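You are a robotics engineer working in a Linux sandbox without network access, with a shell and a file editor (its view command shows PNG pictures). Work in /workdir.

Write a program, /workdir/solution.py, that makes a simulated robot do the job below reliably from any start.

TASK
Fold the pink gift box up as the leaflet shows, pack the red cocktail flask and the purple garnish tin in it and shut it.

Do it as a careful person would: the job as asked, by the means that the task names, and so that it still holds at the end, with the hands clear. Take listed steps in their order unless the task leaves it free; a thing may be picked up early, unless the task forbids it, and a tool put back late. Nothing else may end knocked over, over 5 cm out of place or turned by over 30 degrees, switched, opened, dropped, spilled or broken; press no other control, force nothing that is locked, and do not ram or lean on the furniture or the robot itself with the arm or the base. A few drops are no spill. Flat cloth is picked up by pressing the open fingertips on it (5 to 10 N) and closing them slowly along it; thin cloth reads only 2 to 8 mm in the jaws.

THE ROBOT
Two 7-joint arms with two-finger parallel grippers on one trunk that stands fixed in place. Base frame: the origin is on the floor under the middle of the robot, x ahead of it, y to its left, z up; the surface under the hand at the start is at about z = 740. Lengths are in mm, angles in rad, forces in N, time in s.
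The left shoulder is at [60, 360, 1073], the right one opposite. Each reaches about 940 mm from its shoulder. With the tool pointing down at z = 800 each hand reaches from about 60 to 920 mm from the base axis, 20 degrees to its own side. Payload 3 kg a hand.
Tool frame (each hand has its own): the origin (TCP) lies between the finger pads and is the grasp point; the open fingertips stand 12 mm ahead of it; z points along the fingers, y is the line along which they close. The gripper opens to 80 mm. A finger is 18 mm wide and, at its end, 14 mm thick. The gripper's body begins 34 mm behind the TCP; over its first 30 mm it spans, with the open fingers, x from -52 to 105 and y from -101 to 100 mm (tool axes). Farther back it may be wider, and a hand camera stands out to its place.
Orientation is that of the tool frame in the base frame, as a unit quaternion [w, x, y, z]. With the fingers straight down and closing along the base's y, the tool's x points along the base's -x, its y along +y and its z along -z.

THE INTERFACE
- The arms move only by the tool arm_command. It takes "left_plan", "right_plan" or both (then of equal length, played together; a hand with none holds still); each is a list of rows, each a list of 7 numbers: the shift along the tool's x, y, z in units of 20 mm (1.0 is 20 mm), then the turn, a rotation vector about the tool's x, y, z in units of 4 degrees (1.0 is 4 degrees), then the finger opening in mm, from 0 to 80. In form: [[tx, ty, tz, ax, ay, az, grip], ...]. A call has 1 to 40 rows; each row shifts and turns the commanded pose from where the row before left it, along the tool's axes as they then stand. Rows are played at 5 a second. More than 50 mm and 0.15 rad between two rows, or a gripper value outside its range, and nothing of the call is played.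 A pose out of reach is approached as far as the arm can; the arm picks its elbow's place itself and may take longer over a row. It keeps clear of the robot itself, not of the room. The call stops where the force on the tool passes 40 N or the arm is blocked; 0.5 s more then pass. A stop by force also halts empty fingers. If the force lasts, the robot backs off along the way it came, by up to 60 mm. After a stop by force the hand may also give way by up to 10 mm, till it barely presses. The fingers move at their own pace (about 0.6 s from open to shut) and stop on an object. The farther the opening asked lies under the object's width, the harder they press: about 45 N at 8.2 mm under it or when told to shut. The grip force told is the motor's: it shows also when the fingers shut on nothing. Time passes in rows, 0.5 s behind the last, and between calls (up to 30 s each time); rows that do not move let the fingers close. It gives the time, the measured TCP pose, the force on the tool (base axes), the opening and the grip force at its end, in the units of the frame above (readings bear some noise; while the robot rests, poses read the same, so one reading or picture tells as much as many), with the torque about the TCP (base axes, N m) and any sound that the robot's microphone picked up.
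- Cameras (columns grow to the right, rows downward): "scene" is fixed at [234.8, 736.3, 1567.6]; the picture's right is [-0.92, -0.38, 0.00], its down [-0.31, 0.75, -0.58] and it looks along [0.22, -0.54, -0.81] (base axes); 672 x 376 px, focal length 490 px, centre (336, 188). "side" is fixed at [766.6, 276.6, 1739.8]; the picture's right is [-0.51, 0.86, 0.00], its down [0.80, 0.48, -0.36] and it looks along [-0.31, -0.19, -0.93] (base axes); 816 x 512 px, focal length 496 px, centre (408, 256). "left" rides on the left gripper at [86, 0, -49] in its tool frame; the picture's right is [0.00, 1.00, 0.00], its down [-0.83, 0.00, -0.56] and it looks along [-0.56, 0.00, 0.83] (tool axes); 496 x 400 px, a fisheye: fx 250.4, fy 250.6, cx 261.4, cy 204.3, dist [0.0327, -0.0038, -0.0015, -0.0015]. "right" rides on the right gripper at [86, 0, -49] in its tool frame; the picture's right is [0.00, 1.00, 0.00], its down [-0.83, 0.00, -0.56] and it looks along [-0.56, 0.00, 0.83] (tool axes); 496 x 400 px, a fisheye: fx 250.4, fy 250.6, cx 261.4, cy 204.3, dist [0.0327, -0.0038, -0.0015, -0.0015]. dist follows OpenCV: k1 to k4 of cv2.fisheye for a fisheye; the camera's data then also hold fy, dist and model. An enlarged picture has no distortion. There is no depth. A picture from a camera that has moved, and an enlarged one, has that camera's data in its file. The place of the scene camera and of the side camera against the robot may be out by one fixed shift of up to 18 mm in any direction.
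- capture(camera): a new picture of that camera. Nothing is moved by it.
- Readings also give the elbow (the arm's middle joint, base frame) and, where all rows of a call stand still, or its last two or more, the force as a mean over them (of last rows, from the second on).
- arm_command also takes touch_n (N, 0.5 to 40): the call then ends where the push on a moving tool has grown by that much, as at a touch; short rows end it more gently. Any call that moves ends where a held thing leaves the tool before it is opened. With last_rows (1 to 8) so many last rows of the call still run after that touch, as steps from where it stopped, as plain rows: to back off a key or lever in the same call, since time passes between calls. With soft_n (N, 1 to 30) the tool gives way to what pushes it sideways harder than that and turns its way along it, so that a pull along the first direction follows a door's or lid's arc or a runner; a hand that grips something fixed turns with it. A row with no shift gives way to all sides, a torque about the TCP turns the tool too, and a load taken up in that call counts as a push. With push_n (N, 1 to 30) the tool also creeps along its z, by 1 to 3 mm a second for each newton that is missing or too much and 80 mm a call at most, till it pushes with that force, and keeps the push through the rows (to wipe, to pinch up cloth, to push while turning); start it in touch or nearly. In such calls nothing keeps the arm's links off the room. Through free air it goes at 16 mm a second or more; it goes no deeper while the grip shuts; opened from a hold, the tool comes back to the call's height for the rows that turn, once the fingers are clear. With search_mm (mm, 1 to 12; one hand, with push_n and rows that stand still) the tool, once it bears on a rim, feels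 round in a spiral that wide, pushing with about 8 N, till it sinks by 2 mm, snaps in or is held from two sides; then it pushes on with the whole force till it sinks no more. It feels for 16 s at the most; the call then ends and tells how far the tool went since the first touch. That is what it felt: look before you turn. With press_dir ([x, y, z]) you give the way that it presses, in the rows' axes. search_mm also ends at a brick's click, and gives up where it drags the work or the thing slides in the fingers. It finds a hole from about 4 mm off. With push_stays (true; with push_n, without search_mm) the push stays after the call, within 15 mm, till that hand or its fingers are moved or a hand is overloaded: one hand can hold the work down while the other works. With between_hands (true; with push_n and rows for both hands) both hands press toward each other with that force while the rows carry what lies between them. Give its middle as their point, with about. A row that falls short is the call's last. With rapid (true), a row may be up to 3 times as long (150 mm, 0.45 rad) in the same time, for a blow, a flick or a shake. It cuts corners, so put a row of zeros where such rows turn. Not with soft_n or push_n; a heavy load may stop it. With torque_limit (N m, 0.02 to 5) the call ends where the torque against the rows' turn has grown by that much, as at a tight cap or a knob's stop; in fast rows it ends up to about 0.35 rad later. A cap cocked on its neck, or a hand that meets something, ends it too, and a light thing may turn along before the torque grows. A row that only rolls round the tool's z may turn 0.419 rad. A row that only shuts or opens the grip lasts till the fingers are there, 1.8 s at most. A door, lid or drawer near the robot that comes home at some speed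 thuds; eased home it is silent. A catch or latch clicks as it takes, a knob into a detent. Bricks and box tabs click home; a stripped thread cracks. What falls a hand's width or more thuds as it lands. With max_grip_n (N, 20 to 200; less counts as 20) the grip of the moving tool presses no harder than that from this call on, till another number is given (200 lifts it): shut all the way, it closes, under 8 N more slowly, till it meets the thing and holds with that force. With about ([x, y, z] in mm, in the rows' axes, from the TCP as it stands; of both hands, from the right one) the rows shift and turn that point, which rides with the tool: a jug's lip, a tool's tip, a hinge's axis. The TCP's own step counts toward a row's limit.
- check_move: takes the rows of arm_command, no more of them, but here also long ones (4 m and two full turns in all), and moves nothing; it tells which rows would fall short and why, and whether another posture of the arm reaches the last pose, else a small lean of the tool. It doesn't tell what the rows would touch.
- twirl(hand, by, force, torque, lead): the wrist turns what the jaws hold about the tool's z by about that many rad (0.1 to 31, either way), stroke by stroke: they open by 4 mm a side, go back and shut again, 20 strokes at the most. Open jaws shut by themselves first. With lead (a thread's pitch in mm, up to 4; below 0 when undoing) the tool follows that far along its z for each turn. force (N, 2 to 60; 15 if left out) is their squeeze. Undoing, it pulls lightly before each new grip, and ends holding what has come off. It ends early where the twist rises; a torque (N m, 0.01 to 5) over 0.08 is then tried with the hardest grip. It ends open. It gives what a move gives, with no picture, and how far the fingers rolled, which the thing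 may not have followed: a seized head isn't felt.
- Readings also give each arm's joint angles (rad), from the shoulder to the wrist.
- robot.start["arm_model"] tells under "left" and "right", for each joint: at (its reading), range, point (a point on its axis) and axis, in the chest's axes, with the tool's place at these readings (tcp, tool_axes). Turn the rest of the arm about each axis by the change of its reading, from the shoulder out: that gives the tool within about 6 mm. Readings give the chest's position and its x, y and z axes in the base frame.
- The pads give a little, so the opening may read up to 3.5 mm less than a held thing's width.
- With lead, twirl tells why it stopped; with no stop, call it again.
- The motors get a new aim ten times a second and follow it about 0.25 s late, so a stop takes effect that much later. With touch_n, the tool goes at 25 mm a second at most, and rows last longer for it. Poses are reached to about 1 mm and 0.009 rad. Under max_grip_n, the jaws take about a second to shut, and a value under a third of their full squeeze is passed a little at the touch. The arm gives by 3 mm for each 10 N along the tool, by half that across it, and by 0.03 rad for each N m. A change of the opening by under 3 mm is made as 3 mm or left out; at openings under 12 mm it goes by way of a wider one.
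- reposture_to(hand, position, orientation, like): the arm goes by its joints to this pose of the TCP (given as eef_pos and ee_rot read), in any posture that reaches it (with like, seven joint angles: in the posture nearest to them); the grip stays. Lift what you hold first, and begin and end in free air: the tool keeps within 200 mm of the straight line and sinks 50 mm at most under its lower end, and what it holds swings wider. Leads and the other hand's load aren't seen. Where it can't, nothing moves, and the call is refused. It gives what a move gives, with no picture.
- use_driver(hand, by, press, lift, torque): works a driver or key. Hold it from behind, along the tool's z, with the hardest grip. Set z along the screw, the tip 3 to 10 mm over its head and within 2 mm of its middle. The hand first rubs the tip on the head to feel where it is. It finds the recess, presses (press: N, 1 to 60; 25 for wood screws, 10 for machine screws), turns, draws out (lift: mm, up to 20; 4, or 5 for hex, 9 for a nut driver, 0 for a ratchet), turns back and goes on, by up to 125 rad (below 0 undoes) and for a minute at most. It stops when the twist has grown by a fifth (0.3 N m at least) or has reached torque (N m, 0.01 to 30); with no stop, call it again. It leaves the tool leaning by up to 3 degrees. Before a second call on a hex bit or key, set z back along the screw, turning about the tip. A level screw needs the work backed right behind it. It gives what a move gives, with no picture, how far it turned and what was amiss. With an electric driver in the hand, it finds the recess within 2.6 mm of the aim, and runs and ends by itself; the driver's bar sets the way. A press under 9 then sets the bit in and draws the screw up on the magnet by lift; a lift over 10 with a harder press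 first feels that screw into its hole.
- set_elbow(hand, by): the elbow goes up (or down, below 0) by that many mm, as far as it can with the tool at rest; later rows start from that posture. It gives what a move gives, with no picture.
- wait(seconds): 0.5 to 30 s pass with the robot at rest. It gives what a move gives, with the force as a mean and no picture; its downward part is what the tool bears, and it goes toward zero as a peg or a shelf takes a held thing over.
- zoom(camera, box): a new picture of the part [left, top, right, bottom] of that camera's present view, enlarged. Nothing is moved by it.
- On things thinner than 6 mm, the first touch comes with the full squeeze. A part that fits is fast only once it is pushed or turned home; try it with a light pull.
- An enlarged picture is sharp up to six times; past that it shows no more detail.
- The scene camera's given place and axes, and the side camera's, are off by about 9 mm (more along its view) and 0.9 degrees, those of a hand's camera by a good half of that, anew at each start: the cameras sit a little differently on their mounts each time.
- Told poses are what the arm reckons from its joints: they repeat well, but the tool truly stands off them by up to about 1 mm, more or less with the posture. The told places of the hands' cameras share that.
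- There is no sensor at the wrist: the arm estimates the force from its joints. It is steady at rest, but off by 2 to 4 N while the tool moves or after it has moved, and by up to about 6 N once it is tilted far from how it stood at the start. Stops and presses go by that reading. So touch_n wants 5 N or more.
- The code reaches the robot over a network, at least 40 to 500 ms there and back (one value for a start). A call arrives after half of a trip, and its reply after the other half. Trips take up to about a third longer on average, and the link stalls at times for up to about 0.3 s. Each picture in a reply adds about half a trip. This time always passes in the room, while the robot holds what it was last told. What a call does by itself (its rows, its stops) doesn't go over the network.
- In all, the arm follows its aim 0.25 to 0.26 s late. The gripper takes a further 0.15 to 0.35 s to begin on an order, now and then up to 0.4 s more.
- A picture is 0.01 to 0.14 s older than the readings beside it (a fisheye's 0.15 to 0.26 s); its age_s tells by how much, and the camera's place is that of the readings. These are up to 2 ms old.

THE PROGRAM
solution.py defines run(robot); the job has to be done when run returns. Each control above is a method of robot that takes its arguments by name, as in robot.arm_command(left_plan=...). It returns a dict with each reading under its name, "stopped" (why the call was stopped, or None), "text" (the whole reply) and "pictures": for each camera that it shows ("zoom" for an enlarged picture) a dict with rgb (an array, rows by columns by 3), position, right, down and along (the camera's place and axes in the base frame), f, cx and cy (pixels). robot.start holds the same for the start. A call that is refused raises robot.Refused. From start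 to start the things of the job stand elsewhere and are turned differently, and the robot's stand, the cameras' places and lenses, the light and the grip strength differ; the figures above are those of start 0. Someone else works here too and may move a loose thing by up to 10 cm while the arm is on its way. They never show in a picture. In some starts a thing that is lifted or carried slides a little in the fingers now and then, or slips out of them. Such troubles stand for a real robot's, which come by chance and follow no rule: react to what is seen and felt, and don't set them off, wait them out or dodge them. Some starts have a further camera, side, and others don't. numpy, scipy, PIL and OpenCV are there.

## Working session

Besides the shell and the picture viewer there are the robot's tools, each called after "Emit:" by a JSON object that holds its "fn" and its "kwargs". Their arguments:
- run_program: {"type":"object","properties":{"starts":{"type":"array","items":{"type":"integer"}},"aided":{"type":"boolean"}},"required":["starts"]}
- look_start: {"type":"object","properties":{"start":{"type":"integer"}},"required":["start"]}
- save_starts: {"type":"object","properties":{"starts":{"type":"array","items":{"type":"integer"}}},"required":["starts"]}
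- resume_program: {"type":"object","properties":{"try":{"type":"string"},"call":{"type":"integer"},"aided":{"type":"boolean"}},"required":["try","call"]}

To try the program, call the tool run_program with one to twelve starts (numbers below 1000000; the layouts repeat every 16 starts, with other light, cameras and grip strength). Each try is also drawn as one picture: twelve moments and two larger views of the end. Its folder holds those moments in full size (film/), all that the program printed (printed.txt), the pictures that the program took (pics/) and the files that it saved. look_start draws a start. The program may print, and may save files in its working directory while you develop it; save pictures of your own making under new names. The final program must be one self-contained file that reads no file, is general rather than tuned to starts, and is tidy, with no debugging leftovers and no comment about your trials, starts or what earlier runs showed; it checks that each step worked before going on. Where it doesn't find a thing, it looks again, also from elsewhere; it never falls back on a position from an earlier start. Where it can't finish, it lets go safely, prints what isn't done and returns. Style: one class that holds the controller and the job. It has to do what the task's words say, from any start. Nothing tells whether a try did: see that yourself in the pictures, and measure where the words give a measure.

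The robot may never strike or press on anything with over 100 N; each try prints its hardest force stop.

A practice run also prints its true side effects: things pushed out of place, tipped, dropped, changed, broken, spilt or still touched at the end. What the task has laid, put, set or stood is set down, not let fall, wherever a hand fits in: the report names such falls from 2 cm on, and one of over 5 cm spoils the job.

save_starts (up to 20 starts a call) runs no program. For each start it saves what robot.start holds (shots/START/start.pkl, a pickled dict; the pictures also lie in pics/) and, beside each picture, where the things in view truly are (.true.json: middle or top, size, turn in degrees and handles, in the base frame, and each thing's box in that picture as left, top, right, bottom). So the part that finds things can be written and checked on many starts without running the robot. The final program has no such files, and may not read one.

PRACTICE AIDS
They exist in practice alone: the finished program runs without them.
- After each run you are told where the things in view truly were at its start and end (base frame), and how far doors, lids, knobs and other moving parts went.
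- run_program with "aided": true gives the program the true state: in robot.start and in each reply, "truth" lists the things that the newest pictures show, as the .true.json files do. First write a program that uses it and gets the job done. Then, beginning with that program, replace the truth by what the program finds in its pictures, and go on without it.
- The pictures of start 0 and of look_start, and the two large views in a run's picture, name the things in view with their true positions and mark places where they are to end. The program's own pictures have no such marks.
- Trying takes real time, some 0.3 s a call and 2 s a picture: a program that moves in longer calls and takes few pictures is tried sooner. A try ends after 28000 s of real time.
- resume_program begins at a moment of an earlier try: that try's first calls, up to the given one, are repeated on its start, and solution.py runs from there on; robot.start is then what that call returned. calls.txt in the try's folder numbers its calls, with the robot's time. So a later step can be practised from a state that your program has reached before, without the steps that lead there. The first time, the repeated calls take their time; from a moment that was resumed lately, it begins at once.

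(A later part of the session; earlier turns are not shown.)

```bash
cd /workdir && cat src/d_hold.py
```

```text
    # ------------------------------------------------------------ holding and moving the box

    def press(self, hand, spot, azimuth, lean, opening, level=2.8):
        """Press the fingertips on the card with about 25 N and leave them there."""
        def above(height):
            return self.on_tips((*spot, level + height), azimuth, lean)
        self.approach(hand, above(70), opening)
        self.move(hand, [above(5.2)], rest=1)
        unloaded = self.force(hand)[2]
        self.move(hand, [above(-0.3)], step=1.4)
        self.holder = hand
        place, axes = self.aim[hand]
        homeward = np.array([*(SHOULDER[hand] - place[:2]), 0])
        downward = 0.28 * homeward / np.linalg.norm(homeward) - UP   # a loaded arm slides outward
        depth = 6.0
        for _ in range(3):
            self.move(hand, [(place + downward * depth, axes)], step=1.2, rest=1)
            missing = 25 - (self.force(hand)[2] - unloaded)
            if missing < 3:
                return
            depth += min(8, missing / 2)
        if missing > 12:
            raise RuntimeError('the fingers press on nothing')

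    def pinch_side(self, hand, u, azimuth, radius=47.0, lean=0.0):
        """Take the near side wall between the fingers; gives the angle at which the tool stands."""
        def goal(back):
            angle = self.state[self.side(1)]
            tilt = max(angle, 56.0)     # any flatter, and the hand would meet the table
            axes = self.astride(u, azimuth, tilt, radius, lean)[1]
            return self.astride(u, azimuth, (2 * angle + tilt) / 3, radius, lean)[0] - axes[:, 2] * back, axes
        self.approach(hand, goal(60), 34, self.side(1))
        self.move(hand, [goal(35), goal(0)], rest=1)
        self.holder = hand
        if not 1.2 < self.grip(hand, 0) < 5:
            raise RuntimeError('the fingers missed the side wall')
        return max(self.state[self.side(1)], 56.0)

    def swing_side(self, hand, u, azimuth, first, last, radius=47.0, lean=0.0):
        """Turn the near side wall, held in the fingers, about its crease."""
        angles = np.linspace(first, last, int(abs(last - first) / 6) + 2)[1:]
        self.move(hand, [self.astride(u, azimuth, a, radius, lean) for a in angles], rest=1)
        self.state[self.side(1)] = last

    def clamp(self, hand):
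        """One hand holds the near side wall upright and down; the other is ready at its end."""
        if self.holder == hand:
            return
        self.release()
        self.look(OTHER[hand], self.side(1))
        u, azimuth, lean = (50, 0, 20) if hand == 'left' else (-50, 180, -20)
        tilt = self.pinch_side(hand, u, azimuth, 42, lean)
        self.swing_side(hand, u, azimuth, tilt, 90, 42, lean)
        self.swing_side(hand, u, azimuth, 90, 90, 38, lean)
        self.observe(OTHER[hand])

    def carry(self, hand, centre, goal, degrees, step=15.0):
        """Turn the held box about a point of it while that point goes to a goal."""
        start, way = self.aim[hand], []
        for share in np.linspace(0, 1, 9 + int(abs(degrees) / 8))[1:]:
            place, axes = self.swung(start, centre, UP, degrees * share)
            way.append((place + (goal - centre) * share, axes))
        if not self.feasible((hand, way)):
            raise RuntimeError('the box cannot be taken there')
        x, y, _ = goal + rot(UP, degrees) @ (self.at(0, 0, 0) - centre)
        self.move(hand, way, step=step, turn=0.07, rest=1)
        self.state.update(x=x, y=y, yaw=(self.state['yaw'] + degrees) % 360)

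    def square_up(self, shift=0.0):
        """Slide the box by its near side wall to the place where both arms can work on it."""
        goal = np.array([*self.station, TABLE]) + [0, shift, 0]
        for _ in range(3):
            askew = 180 - 90 * self.facing - self.state['yaw'] % 360
            if np.all(np.abs(goal - self.at(0, 0, 0)) < [11, 13, 1]) and abs(askew) < 4:
                return
            reach = SIDE_V + 254 * unit(max(self.state[self.side(1)], 56))[0]     # to the wrist
            wrists = [self.at(0, reach, 0)[:2], goal[:2] - [reach, 0]]
            hand, azimuth = ('left', 0) if cdist(wrists, [SHOULDER['left']]).min() > 290 else ('right', 180)
            self.release()
            self.park(OTHER[hand])
            self.pinch_side(hand, 0, azimuth)
            self.carry(hand, self.at(0, 0, 0), goal, 180 - 90 * self.facing - self.state['yaw'] % 360)
            self.release()
            self.look(hand, self.side(1))
        raise RuntimeError('the box does not come to its place')

    def turn_round(self):
        """Lift the blank by a side wall and turn it so that its lid lies to the right."""
        self.square_up()
        self.release()
        self.park('right')
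        tilt = self.pinch_side('left', 60, 0)
        self.swing_side('left', 60, 0, tilt, tilt - 5)
        middle = self.at(60, 0, 0)
        clear = np.array([self.edge + 40, middle[1], TABLE + 35])    # of what stands farther back
        down = np.array([self.edge + 88, self.station[1] - 60, TABLE])
        stops = [middle, middle + UP * 35, clear, clear, down + UP * 35, down + UP]
        askew = 270 - self.state['yaw']
        for start, goal, degrees in zip(stops, stops[1:], (0, askew, 180, 0, 0)):
            self.carry('left', start, goal, degrees)
        self.release()
        self.look('left', self.side(1), self.side(-1))

    # ------------------------------------------------------------ folding

    def fold(self, hand, name, crease, out, along, azimuth, length, opening, top, seconds, spread=None):
        """Fold a panel of the held card up to the top angle and keep it there for some seconds.

        The crease is given by a point, the way out from it and the way along it.
        With spread, the fingers open wide and move that far along the panel.
        """
        crease, out, along = (self.axes @ [*vector, 0.0] for vector in (crease, out, along))
        level = self.tool((0, 0, 0), azimuth)[1]
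        half = (opening + PAD_THICK) / 2
        corner = np.array([-PAD_HALF * np.sign(level[:, 0] @ out), half * np.sign(level[:, 1] @ along), TIP])

        def finger(which, distance, height, roll=0.0, lead=0.0):
            """Pose with a fingertip that far out; roll lifts finger 1, and lead puts it ahead."""
            axes = rot(np.cross(out, along), lead) @ rot(np.cross(along, UP), roll) @ level
            tip = self.at(0, 0, height) + crease + out * distance + along * half * which
            return tip - axes @ (corner * [1, which, 1]), axes

        def bent(angle):
            share = 0.0 if spread is None else ramp(angle, 55, 95)
            wider = (80 - opening) * share
            if angle >= 90:
                distance, height = (length - 10) * unit(angle) + CARD_HALF * unit(angle - 90) + [0, CREASE_Z]
            else:
                distance = length * unit(angle)[0] + CARD_HALF
                height = np.interp(angle, (49, 90), (0.62 * length, length - 10 + CREASE_Z))
            place, axes = finger(-1, distance, height)
            return place + along * ((spread or 0) * share + wider / 2), axes, opening + wider

        angle = self.state[name]
        if angle < 20:
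            self.prise(hand, finger, length, opening)
        else:
            distance, height = length * unit(angle)
            self.travel(hand, finger(-1, max(distance, 0) + 8, min(0.57 * length, height - 10)), opening)
        first = max(56, min(angle, top))
        self.move(hand, [bent(a) for a in np.linspace(first, top, int((top - first) / 6) + 2)], step=10, rest=1)
        self.dwell(seconds)
        place, axes, _ = bent(min(top, 90))
        place = place + out * (8 + length * max(0, unit(0.52 * top)[0]))
        self.move(hand, [bent(a) for a in np.arange(top, 95, -15)] + [(place, axes), (place + UP * 60, axes)], step=14)
        self.state[name] = 0.56 * top

    def prise(self, hand, finger, length, opening):
        """Lift the edge of a flat panel by friction with one finger and slip the other under it."""
        bite, lift, lead = 5.5 + self.tries, 7.0, 3.0
        outside = length + 5
        self.travel(hand, finger(1, outside, 6, -1, lead), opening)
        self.move(hand, [finger(1, outside, z, -1, lead) for z in (6, -2.5)], step=1.3)
        floor = self.tip_height(hand)
        if floor < -1.3:        # the panel juts out over the table's edge
            x, y, _ = self.aim[hand][0]
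            floor = -1.0 if max(self.edge - x, self.table_end - y) > 28 else 0.5 + 0.4 * self.tries
        self.move(hand, [finger(1, r, floor + 0.3, -1, lead) for r in np.linspace(outside, length - bite, 12)])
        roll = np.degrees(np.arcsin((lift - 1) / (opening + PAD_THICK)))
        inner = np.sqrt(length ** 2 - lift ** 2) - bite
        way = [finger(1, length - bite, floor + lift / 2, (roll - 1) / 2, lead),
               finger(1, inner, floor + lift, roll, lead), finger(1, inner, floor + lift, roll),
               finger(-1, inner, floor + 1.5, roll, -lead)]
        for angle in range(17, 50, 8):
            cos, sin = unit(angle)
            fade = (49 - angle) / 40
            way.append(finger(-1, (length - bite) * cos, min(0.62 * length, length * sin - lift + 1),
                              roll * fade, -lead * fade))
        self.move(hand, way)

    def first_holds(self):
        """Ways to hold the flat blank that leave its near side to the other hand, the best first."""
        for hold_u, hold_v, lean, work_u in ((-45, -25, -35, 30), (-30, -52, -35, 20), (-60, -25, -45, 20)):
            for holder, sign in (('right', 1), ('left', -1)):
                hold = (hold_u * sign, hold_v), 90 - 90 * sign, lean * sign
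                over, down = (self.on_tips((*hold[0], z), *hold[1:]) for z in (120, -5))
                work = [self.tool((work_u * sign, v, z), 90) for v, z in ((150, 130), (143, 0), (115, 28), (88, 38))]
                if self.feasible((holder, next(self.routes(holder, over, 80)) + [down]), (OTHER[holder], work)):
                    yield holder, hold, work_u * sign, sign

    def raise_near_side(self):
        self.release()
        self.park()
        choice = next(self.first_holds(), None)
        if not choice:
            raise RuntimeError('the blank is out of reach')
        holder, hold, u, sign = choice
        self.press(holder, *hold, 80)
        self.look(OTHER[holder])
        self.fold(OTHER[holder], self.side(1), (u, SIDE_V), (0, 1), (sign, 0), 90, WALL, 60, 84, 4)
        self.look(OTHER[holder], self.side(1))

    def raise_far_side(self):
        self.release()
        self.square_up()
        self.look('left')
        self.press('right', (-40, 50), 180, -20, 16)
        self.observe('left')
        self.fold('left', self.side(-1), (38, -SIDE_V), (0, -1), (-1, 0), 90, WALL, 40, 85, 2)
        self.look('left', self.side(-1))

    def set_sides(self):
        """Bend both side walls far inward, so that they stay nearly upright."""
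        self.release()
        self.square_up()
        self.look('left')
        tilt = self.pinch_side('right', -40, 180)
        self.swing_side('right', -40, 180, tilt, 127)
        self.dwell(8)
        self.swing_side('right', -40, 180, 127, 78)
        self.release()
        self.clamp('right')
        self.observe('left', self.side(-1))
        self.fold('left', self.side(-1), (45, -SIDE_V), (0, -1), (1, 0), 90, WALL, 0, 135, 8)
        self.look('left', self.side(-1))
        self.release()
        self.look('right', self.side(1))

    def fold_ear(self, name, su, sv):
        """Sweep an ear round into the box with the closed fingers."""
        hand = 'left' if su > 0 else 'right'
        if self.holder != OTHER[hand]:
            self.square_up()
            self.clamp(OTHER[hand])
        height = 23 if sv > 0 else 15
        cos, sin = unit(self.state[self.side(sv)])
        crease = np.array([EAR_U * su, sv * (SIDE_V + height * cos / sin), height])

        def behind(angle, gap=0.0):
            ahead, outward = (np.array([*(unit(a) * [su, -sv]), 0]) for a in (angle, angle - 90))
            rest = (90 - angle) * (sv < 0)
            azimuth = 90 - su * (90 + rest)
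            x, y, _ = np.abs(self.tool(crease, azimuth)[1].T @ self.axes @ outward)
            offset = CARD_HALF + gap + PAD_HALF * x + 19 * y
            return self.tool(crease + 40 * ahead + offset * outward, azimuth, 0, sv * max(0, rest) / 15)
        self.travel(hand, behind(0, 10 + (WALL + 1 - height) * max(0, cos)), 0)
        self.move(hand, [behind(a) for a in np.linspace(0, 142, 19)], turn=0.145, rest=1)
        self.dwell(7)
        self.move(hand, [behind(a) for a in np.linspace(142, 90, 5)] + [behind(90, 20)])
        self.state[name] = 82.0
        self.look(hand, name)

    def raise_front(self):
        """Tip the box, slip a finger under the front strip and stand the front wall up."""
        self.clamp('right')
        held = self.aim['right']
        tipped = [self.swung((held[0] + UP * 4, held[1]), self.at(-79, 0, 0), self.axes[:, 1], -angle)
                  for angle in np.linspace(0, 14, 5)]
        self.travel('left', self.along_u(225, 20, 42, 40))
        self.move('right', tipped, rest=1)
        self.move('left', [self.along_u(160, 20, 42, 40)], step=15, rest=1)
        self.move('right', tipped[::-1] + [held], rest=1)
        arc = (25, 80, 42), (37, 78, 40), (50, 76, 34), (62, 74, 26), (75, 72, 16), (88, 72, 8), (94, 72, 6)
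        self.move('left', [self.along_u(*(radius * unit(angle) + [END_U, CREASE_Z]), lean, 40)
                           for angle, radius, lean in arc], rest=1)
        self.dwell(5)
        self.move('left', [self.along_u(*pose, 40) for pose in ((100, 76, 6), (150, 85, 10), (190, 130, 20))])
        self.state['front'] = 50.0
        self.look('left', 'front')

    def roll_front(self):
        """Roll the inner wall over the front ears, squeeze it against the front wall and lock its tabs."""
        def rolled(rim, inner, radius, lean, gap=None):
            """The outer finger lies on the inner wall; given a gap, the other one closes in behind the front."""
            hinge = np.array([END_U, WALL + CREASE_Z]) + 6.8 * unit(90 + rim)
            normal, closing = unit(rim + inner), unit(-lean)
            point = hinge + radius * unit(90 + rim + inner) + CARD_HALF * normal
            point += PAD_THICK * closing * (normal @ closing > 0.1)
            opening = 55.0 if gap is None else float(([83 + gap, 55] - point) @ closing)
            return *self.along_u(*point, lean, -opening / 2), opening

        def squeeze(pose, step=6):
            """The wall gives way between the fingers, which the robot takes for a loss of grip."""
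            for _ in range(4):
                try:
                    return self.move('left', [pose], step=step, rest=3)
                except RuntimeError as stop:
                    if 'left the tool' not in str(stop):
                        raise
        self.clamp('right')
        if self.state['rim'] < 10:
            way = [self.along_u(u, z, 20, -27.5 - PAD_THICK) for u, z in ((178, 60), (150, 66), (120, 74), (95, 75))]
            self.travel('left', way[0], 55)
            self.move('left', way[1:] + [rolled(0, 0, 14, 20)], step=12)
            self.move('left', [rolled(*fold, 20) for fold in ((15, 8, 14), (30, 10, 15), (45, 10, 19))], step=3, rest=1)
            self.move('left', [rolled(*fold, 20) for fold in ((58, 12, 28), (72, 12, 26), (85, 15, 32))], step=5, rest=1)
        else:       # the strip is bent already and has sprung back
            way = [self.along_u(u, z, lean, 40) for u, z, lean in ((150, 36, 32), (112, 38, 30), (85, 42, 22))]
            self.travel('left', way[0])
            self.move('left', way[1:], step=8, rest=1)
        self.state.update(rim=55.0, inner=55.0)
        for fold in ((92, 23, 38, 16, 3), (92, 38, 41, 12, 1), (92, 53, 42, 7, 0),
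                     (92, 63, 42, 3, 0), (92, 71, 42, 0, 0), (90, 81, 42, 0, 0)):
            squeeze(rolled(*fold))
        squeeze((*self.along_u(78.1, 14.5, 0, 0), 7.5 - self.tries))
        squeeze(self.along_u(78.1, 1, 0, 0), 2)     # the palm presses the tabs into their slots
        self.grip('left', 40)
        self.rise('left', 100)
        self.release()
        if self.clicks:
            walls = ['front', 'rim', 'inner'] + [part(kind, sv) for kind in ('side', 'front ear') for sv in (1, -1)]
            self.state.update(dict.fromkeys(walls, 90.0))
        self.look('left', 'front')

    def crease_wing(self, sv):
        """Bend a wing of the lid so far that it stays upright."""
        name = part('wing', sv)
        self.release()
        self.square_up()
        self.look('right', end=True)
        self.press('left', (-178, -45 * sv), 180, 35, 0)
        self.observe('right')
        self.fold('right', name, (-222, sv * WING_V), (0, sv), (-1, 0), 90, WING, 24, 158, 16, 30)
        self.release()
        self.look('right', part('wing', 1), part('wing', -1), end=True)

    def crease_flap(self):
        self.release()
        self.look('right', end=True)
        self.press('left', (-178, 0), 180, 35, 60)
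        self.observe('right')
        self.fold('right', 'flap', (FLAP_U, 0), (-1, 0), (0, 1), 180, FLAP, 50, 90, 3)
        self.look('right', 'flap', end=True)

    def lift_lid(self):
        """Lift the lid and the back wall off the table by the near wing."""
        self.square_up()
        self.clamp('left')
        pinch = self.tool((-222, WING_V, 34), 180, -22, spot=(0, 0, 0))
        lifted = [self.swung(pinch, self.at(-END_U, 0, CREASE_Z), self.axes[:, 1], a) for a in np.linspace(0, 55, 10)]
        self.travel('right', (pinch[0] + UP * 35, pinch[1]), 30)
        self.move('right', [pinch], rest=1)
        if not 1.2 < self.grip('right', 0) < 5:
            raise RuntimeError('the fingers missed the wing')
        self.move('right', lifted, rest=1)
        self.dwell(2)
        self.move('right', lifted[:3:-1])
        self.state['back'] = 18.0
        self.let_go('right', 30, 45, 30)
        self.look('right', 'back')

    def raise_back(self):
        """Push the back wall upright by the far end of the lid."""
        def behind(angle, drop, gap=0.0):
            corner = np.array([-END_U, CREASE_Z]) + (WALL + LID + CARD_HALF) * unit(180 - angle)
            u, z = corner - drop * unit(120) - gap * unit(30)
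            return self.tool((u, 0, z), 0, -30, spot=(PAD_HALF, 0, TIP))
        self.clamp('left')
        start = self.state['back']
        place, axes = behind(start, 22, 10)
        self.travel('right', (place - self.axes[:, 0] * 25, axes), 30, lowest=200)
        arc = [(start, 22)] + [(a, 18 if a < 50 else 15) for a in (40, 55, 70, 85, 93) if a > start]
        self.move('right', [behind(*pose) for pose in arc], step=12, rest=1)
        self.dwell(6)
        self.move('right', [behind(a, 15) for a in (80, 65, 50, 38)], step=20, rest=1)
        place, axes = self.aim['right']
        self.move('right', [(place - self.axes[:, 0] * 30 + UP * 80, axes)])
        self.state['back'] = 40.0
        self.look('right', 'back')

    # ------------------------------------------------------------ shutting

    def on_lid(self, slope, rear=None, lean=25.0):
        """Pose with one finger on the lid at this slope and, if given, the other one at u = rear."""
        closing, normal = unit(lean), unit(90 + slope)
        hinge = np.array([-81.0, WALL + CREASE_Z]) + CARD_HALF * normal
        if rear is None:
            point = hinge + 138 * unit(slope) - (80 + PAD_THICK) * closing
        else:
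            point = rear, hinge[1] + max(-(rear - hinge[0] + span * closing[0]) * normal[0] / normal[1]
                                         - span * closing[1] for span in (80, 80 + PAD_THICK))
        return self.along_u(*point, -lean, -40)

    def lower_lid(self):
        """Bring the lid over and down, wings inside, until its flap is just above the front wall."""
        def behind(back):
            slope = 180 - back - self.state['lid']
            hinge = np.array([-END_U, CREASE_Z]) + WALL * unit(180 - back)
            if slope > 100:
                point = hinge + (LID + CARD_HALF) * unit(slope) - 15 * unit(104)
            else:
                point = hinge + 138 * unit(slope) + CARD_HALF * unit(90 + slope)
            return self.along_u(*point, -25, 40 + PAD_THICK)
        self.square_up()
        self.clamp('left')
        start, slope = self.state['back'] - 8, 90 - self.state['lid']
        place, axes = behind(start)
        self.travel('right', (place - self.axes[:, 0] * 15, axes), lowest=280)
        self.move('right', [behind(a) for a in np.linspace(start, 78, 5)] + [behind(90)], step=15)
        self.move('right', [self.on_lid(a) for a in (80, 68) if a < slope], step=10, rest=1)
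        place, axes = self.pose('left')[0], self.aim['left'][1]
        self.move('left', [(place, axes)])
        self.grip('left', 30)
        self.holder = None
        self.move('left', [(place - axes[:, 2] * 35, axes), (*self.tool((220, 20, 130), 0, 25), 80)])
        self.move('right', [self.on_lid(a, -89) for a in (55, 50, 45, 38, 30, 24) if a < slope], step=8, rest=1)
        self.move('right', [self.on_lid(20, rear, 27.5) for rear in (-89, -82.9)], step=4, rest=1)
        self.state.update(back=90.0, lid=69.0)

    def shut_lid(self):
        """Lower the lid while one finger steers its flap in behind the front wall."""
        def tip_at(u, z):
            return self.tool((u, 0, z), 0, 25, spot=(-PAD_HALF, 0, TIP))

        def on_flap(angle, radius, gap=0.0):
            crease = np.array([-END_U, WALL + CREASE_Z]) + LID * unit(20)
            return tip_at(*(crease + radius * unit(20 - angle) + (CARD_HALF + gap) * unit(110 - angle)))
        self.lower_lid()
        self.observe('left', 'flap')
        self.aim['left'] = self.pose('left')
        self.move('left', [(*on_flap(35, 34, 25), 0), on_flap(40, 34, 4)], step=15)
        self.move('left', [on_flap(*pose) for pose in ((60, 36), (75, 35), (88, 34), (100, 33))], step=5, rest=1)
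        for slope, u, z in ((16, 69, 72), (12, 70, 68), (9, 71, 66)):
            self.play({'right': [self.on_lid(slope, -82.9, slope + 7.5)], 'left': [tip_at(u, z)]},
                      step=4, turn=0.03, rest=1)
        self.move('left', [self.tool((100, 0, 80), 0, 25), self.tool((160, 0, 120), 0, 25)], step=12)
        self.move('right', [self.on_lid(a, -82.9, a + 7.5) for a in (5, 2, 0.5)], step=3, turn=0.02, rest=1)
        self.dwell(8)
        place, axes = self.aim['right']
        self.move('right', [(place + self.axes @ shift, axes) for shift in ((-5, 0, 10), (-20, 0, 100))], step=8)
        self.state.update(back=89.0, lid=91.0, flap=88.0)
        self.look('right', 'back', 'lid')
```

```bash
cd /workdir && cat src/e_job.py
```

```text
    # ------------------------------------------------------------ the flask and the tin

    @staticmethod
    def footprint(name, middle, heading):
        """Points that cover the flask or the tin as seen from above."""
        width, length = THINGS[name]
        grid = np.stack(np.meshgrid(np.linspace(-0.5, 0.5, 11) * length, np.linspace(-0.5, 0.5, 7) * width), -1)
        points = grid.reshape(-1, 2)
        if name == 'flask':
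            points = np.vstack([points, [length / 2 + CAP / 2, 0], [length / 2 + CAP, 0]])
        else:
            points = points * np.minimum(1, width / 2 / (np.linalg.norm(points, axis=1, keepdims=True) + 1e-9))
        return middle + points @ rot(UP, heading)[:2, :2].T

    def room(self, name, points):
        """How far points are from the other thing."""
        others = [self.footprint(other, *found) for other, found in self.things.items() if other != name]
        return cdist(points, np.vstack(others)).min()

    def hand_fits(self, name, place, axes):
        """Whether the open right hand can come down to this pose past the box and the other thing."""
        tips = [(place + axes @ [0, sign * 45, TIP])[:2] for sign in (1, -1)]
        x, y, z = ((self.outline(self.state) - place) @ axes).T
        body = (x > -58) & (x < 110) & (np.abs(y) < 106) & (z < -30)
        fingers = (np.abs(x) < 12) & (np.abs(y) < 56) & (z < TIP)
        return self.room(name, tips) > 10 and not np.any(body | fingers)

    def inside(self, name, middle, heading):
        """Whether a thing that lies there is within the walls of the box."""
        local = (self.footprint(name, middle, heading) - self.at(0, 0, 0)[:2]) @ self.axes[:2, :2]
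        return bool(np.all(np.abs(local) < 80))

    def leeway(self, name, middle, heading):
        """How far a thing that lies there is from where the box is to be slid and folded."""
        points = self.footprint(name, middle, heading)
        flat = {**dict.fromkeys(PANELS, 0.0), **dict(zip(POSE, [*self.station, 90]))}
        hull = cv2.convexHull(self.outline(flat)[:, :2].astype(np.float32))
        beside = -max(cv2.pointPolygonTest(hull, point, True) for point in points.tolist())
        poses = np.linspace([self.state[key] for key in POSE], [*self.station, 180 - 90 * self.facing], 10)[1:]
        swept = np.vstack([self.outline({**self.state, **dict(zip(POSE, pose))})[:, :2] for pose in poses])
        return beside if cdist(points, swept).min() > 6 else min(beside, 0)

    def grasp(self, name, leans, height):
        """A pose in which the right hand reaches a thing with its fingertips at this height, or None."""
        middle, heading = self.things[name]
        away = (middle - SHOULDER['right']) / np.linalg.norm(middle - SHOULDER['right'])
        headings = (heading, heading + 180) if name == 'flask' else range(0, 360, 15)
        for lean in leans:
            liked, slant, poses = away if lean else unit(200), unit(lean)[1], []
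            for camera in sorted(headings, key=lambda h: -unit(h) @ liked):
                axes = rot(UP, camera) @ rot((0, 1, 0), -lean) @ upright(0)
                place = [*(middle + 6 * slant * unit(camera)), TABLE + height + PAD_HALF * slant] - axes[:, 2] * TIP
                if (not lean or unit(camera) @ away > 0.5) and self.hand_fits(name, place, axes):
                    poses.append((place, axes))
            for place, axes in poses[:4]:
                if self.feasible(('right', next(self.routes('right', (place + [*(4 * away), 0], axes), 76)))):
                    return place, axes
        return None

    def pick(self, name, leans, height):
        """Take a thing up off the table, looking again on the way down; gives the pose it was taken in."""
        for _ in range(4):
            pose = self.grasp(name, leans, height)
            if pose is None:
                raise RuntimeError(f'the {name} is out of reach')
            self.travel('right', (pose[0] + UP * 100, pose[1]), 76)
            if self.find(name) > 12:
                continue
            place, axes = self.grasp(name, leans, height) or pose
            if Rotation.from_matrix(axes.T @ pose[1]).magnitude() > 0.6:
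                continue
            self.move('right', [(place + UP * 100, axes), (place + UP * 30, axes)], step=25, rest=1)
            self.move('right', [(place, axes)], step=5, touch_n=12)
            if abs(self.grip('right', 40) - THINGS[name][0]) > 5:
                self.let_go('right', 76)
                raise RuntimeError(f'the fingers missed the {name}')
            self.move('right', [(place + UP * 15, axes)], step=8)
            return place, axes
        raise RuntimeError(f'the {name} does not stay in one place')

    def put(self, pose, opening):
        """Lower the held thing until it stands, and let it go."""
        place, axes = pose
        self.move('right', [(np.array([*place[:2], self.aim['right'][0][2]]), axes)])
        try:
            self.move('right', [(place + UP * 4, axes)], step=5, touch_n=10)
        except RuntimeError:
            if self.aim['right'][0][2] > place[2] + 12:
                raise
        else:
            self.move('right', [(place - UP * 0.5, axes)], step=1.5, rest=1)
        self.grip('right', opening)
        self.rise('right', 70)

    def bring(self, name, source, deliver):
        """Deliver the held thing; if that fails with the thing still in hand, put it back."""
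        try:
            deliver()
        except RuntimeError:
            if self.opening['right'] < THINGS[name][0] and self.width('right') > 44:
                self.travel('right', (source[0] + UP * 15, source[1]), 40, lowest=55, margin=45)
                self.put(source, 76)
            raise

    def free_spot(self, name):
        """The nearest place on the bare table where a thing is out of the way and in easy reach."""
        middle, heading = self.things[name]
        wood = np.max([self.plan_view(view, 'wood') for view in next(self.overviews())], 0)
        bare = cv2.erode((wood > 0.5).astype(np.uint8), np.ones((5, 5), np.uint8))
        own, corner = self.footprint(name, middle, heading), np.array([self.edge, self.table_end])
        spots = [np.array([x, y]) for x in np.arange(corner[0], 900, 10) for y in np.arange(corner[1], 200, 10)]
        for spot in sorted(spots, key=lambda p: np.linalg.norm(p - middle)):
            points = own + spot - middle
            if np.linalg.norm(spot - SHOULDER['right']) < REACH - 20 and np.all(points > corner + 20):
                rows, columns = ((points - np.array(AREA)[:, 0]) / CELL).round().astype(int).T
                vacant = (bare[rows, columns] > 0) | (cdist(points, own).min(1) < 35)
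                if vacant.all() and self.room(name, points) > 30 and self.leeway(name, spot, heading) > 38:
                    return spot
        raise RuntimeError(f'there is no room for the {name}')

    def set_aside(self, name):
        """Move a thing over the table to a better place."""
        spot = self.free_spot(name)
        place, axes = source = self.pick(name, LEANS, 3)
        goal = place + [*(spot - self.things[name][0]), 0]

        def deliver():
            self.travel('right', (goal + UP * 15, axes), 40, lowest=55, margin=45)
            self.put((goal, axes), 76)
        self.bring(name, source, deliver)
        self.rise('right', 30)
        self.find(name)

    def slot(self, name, sign):
        """Where a thing goes in the box, and the hand's azimuth; sign tells which end the cap is at."""
        if name == 'flask':
            return (20, -sign * CAP / 2), 90
        grid = [(u, v) for u in range(-40, 41, 10) for v in range(-40, 41, 10)]
        for spot in sorted(grid, key=lambda p: np.hypot(p[0] + 40, p[1])):
            middle = self.at(*spot, 0)[:2]
            flask = self.footprint('flask', *self.things['flask'])
            for azimuth in (15, 90):
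                across = unit(azimuth + 90) * (59 + PAD_THICK) / 2
                tips = np.array([spot + across, spot - across])
                clear = cdist([self.at(*tip, 0)[:2] for tip in tips], flask).min() > 12
                if clear and np.abs(tips).max() < 62 and cdist([middle], flask).min() > 29:
                    return spot, azimuth
        raise RuntimeError('there is no room for the tin in the box')

    def pack(self, name):
        """Lay a thing in the open box."""
        self.release()
        self.look('left')
        if self.tries:
            self.find(name)
        if self.inside(name, *self.things[name]):
            return
        if not self.grasp(name, (0,), 8.7):
            if not self.grasp(name, LEANS, 3):
                self.square_up(shift=110)
            self.set_aside(name)
        self.square_up()
        source = self.pick(name, (0,), 8.7)     # held high, so that the hand stays above the walls
        spot, azimuth = self.slot(name, np.sign(unit(self.things[name][1]) @ source[1][:2, 0]))

        def deliver():
            self.travel('right', self.tool((*spot, 85), azimuth), 40, lowest=55, margin=45)
            if self.observe('left') > 25:
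                raise RuntimeError('the box has been moved')
            self.put(self.tool((*spot, 11.5), azimuth), 59)
        self.bring(name, source, deliver)
        self.move('right', [(*self.tool((*spot, 130), azimuth), 80)], rest=2)
        self.find(name)

    # ------------------------------------------------------------ the job

    def calibration_views(self):
        """Pictures of the flat blank by both hands, from several heights and sides."""
        over = {}
        for hand, u in zip(HANDS, sorted((60 * self.facing, -230 * self.facing), reverse=True)):
            out = self.at(u, 0, 0)[:2] - [30, 0] - SHOULDER[hand]
            over[hand] = np.array([*(SHOULDER[hand] + out * min(1, 730 / np.linalg.norm(out))), TABLE])
        for heading, height in ((180, 230), (255, 150), (180, 100), (105, 150)):
            self.play({hand: [(over[hand] + UP * height, upright(heading), 80.0)] for hand in HANDS}, rest=2)
            yield from (self.capture(hand) for hand in HANDS)

    def survey(self):
        """Find the blank and the table, and learn from the blank how the cameras sit on the hands."""
        self.state.update(dict.fromkeys(MOUNT, 0.0))
        loose = {'x': 20.0, 'y': 20.0, 'yaw': 5.0, **MOUNT}
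        for wide in self.overviews():
            rough = self.search_table(wide, self.state)
            if self.refine(wide, rough, loose, (20, 14, 9, 5, 3))[3] > 0.7:
                break
        else:
            raise RuntimeError('the blank is not to be seen')
        self.state = rough
        views = list(self.calibration_views())
        state = self.refine(views, rough, loose, (20, 14, 9, 5, 3, 3))[0]
        if any(self.refine([view], state, {'x': 0.1}, (3,))[3] < 0.75 for view in views):
            raise RuntimeError('the pictures of the blank do not agree')
        self.state = state
        self.edge, self.table_end = self.find_table(wide + views[:4])
        self.things = {name: found for name in THINGS if (found := self.find_thing(wide + views[:4], name))}

    def choose_station(self):
        """Choose where to fold the box: by the table's edge, in reach and, if it can be, clear of the things."""
        x = self.edge + 91
        farthest = min(np.sqrt(REACH ** 2 - (x + 45) ** 2) - 285, np.sqrt(REACH ** 2 - (x - 50) ** 2) - 390)
        places = [np.array([x, y]) for y in np.arange(min(180, farthest), farthest + 1, 10)]
        for self.station in places + places[:1]:
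            if not self.hindering():
                break

    def hindering(self, margin=32.0):
        """The things that are in the way, the worst first."""
        leeway = {name: self.leeway(name, *self.things[name]) for name in THINGS}
        return sorted((name for name in THINGS if leeway[name] < margin), key=leeway.get)

    def make_room(self):
        """Look where the things lie now, and move those that are in the way."""
        self.release()
        self.park()
        for name in THINGS:
            self.find(name)
        for name in self.hindering(27):
            self.set_aside(name)

    def stand_clear(self):
        """Take both hands off the work, the holding one last."""
        for hand in sorted(HANDS, key=lambda name: name == self.holder):
            try:
                if hand == self.holder:
                    self.release()
                elif self.aim[hand][0][2] < TABLE + 120 or self.opening[hand] == 0:
                    self.let_go(hand, back=20)
            except RuntimeError as trouble:
                print(f'The {hand} hand does not come free: {trouble}')
        self.park()

    def step(self, what, action, done=None, panels=()):
        """Do something until the pictures show that it is done; after trouble, start from a fresh look."""
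        for self.tries in range(4):
            try:
                if done is None or not done():
                    action()
                if done is None or done():
                    return
                print(f'{what}: not done yet')
            except RuntimeError as trouble:
                print(f'{what}: {trouble}')
                self.stand_clear()
                if self.station is not None:
                    self.find_box(self.side(1), *panels)
        raise RuntimeError(f'could not {what}')

    def fold_step(self, what, action, least, *panels):
        """A step that is done once these panels stand at that angle or more."""
        self.step(what, action, lambda: all(self.state[name] >= least for name in panels), panels)

    def prepare(self):
        self.step('survey the table', self.survey)
        for name in set(THINGS) - set(self.things):
            self.find(name)
        self.choose_station()
        if self.hindering():
            self.step('make room', self.make_room)

    def fold_sides(self):
        self.fold_step('raise the near side', self.raise_near_side, 32, self.side(1))
        self.fold_step('raise the far side', self.raise_far_side, 32, self.side(-1))
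        self.fold_step('set the sides upright', self.set_sides, 66, self.side(1), self.side(-1))
        self.step('turn the blank round', self.turn_round, lambda: self.facing > 0)

    def fold_ears(self):
        for su, kind in ((-1, 'back ear'), (1, 'front ear')):
            for sv in (-1, 1):
                name = part(kind, sv)
                self.fold_step(f'fold in a {kind}', lambda: self.fold_ear(name, su, sv), 66, name)

    def fold_front(self):
        self.fold_step('raise the front wall', self.raise_front, 30, 'front')
        self.clicks = 0
        self.step('lock the front wall', self.roll_front, lambda: self.clicks and self.state['front'] > 80, ('front',))

    def fold_back(self):
        self.step('make room', self.make_room)
        for sv in (1, -1, 1):
            self.fold_step('crease a wing', lambda: self.crease_wing(sv), 85, part('wing', sv))
        self.fold_step('crease the flap', self.crease_flap, 35, 'flap')
        self.fold_step('lift the lid', self.lift_lid, 10, 'back')
        self.fold_step('raise the back wall', self.raise_back, 32, 'back')

    def pack_things(self):
        for name in THINGS:
            self.step(f'pack the {name}', lambda: self.pack(name), lambda: self.inside(name, *self.things[name]))

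    def shut_box(self):
        self.step('shut the lid', self.shut_lid, lambda: self.state['back'] + self.state['lid'] > 173,
                  ('back', 'lid', 'flap'))

    def run(self):
        stages = [('finding the things', self.prepare), ('the sides', self.fold_sides),
                  ('the ears', self.fold_ears), ('the front wall', self.fold_front),
                  ('the back wall and the lid', self.fold_back), ('packing', self.pack_things),
                  ('shutting the box', self.shut_box)]
        try:
            while stages:
                stages[0][1]()
                stages.pop(0)
            print('The box is folded, packed and shut.')
        except RuntimeError as trouble:
            print(f'Stopped: {trouble}. Not done: {", ".join(what for what, _ in stages)}.')
        try:
            self.stand_clear()
        except RuntimeError as trouble:
            print(f'The hands stay where they are: {trouble}')


def run(robot):
    GiftBoxJob(robot).run()
```

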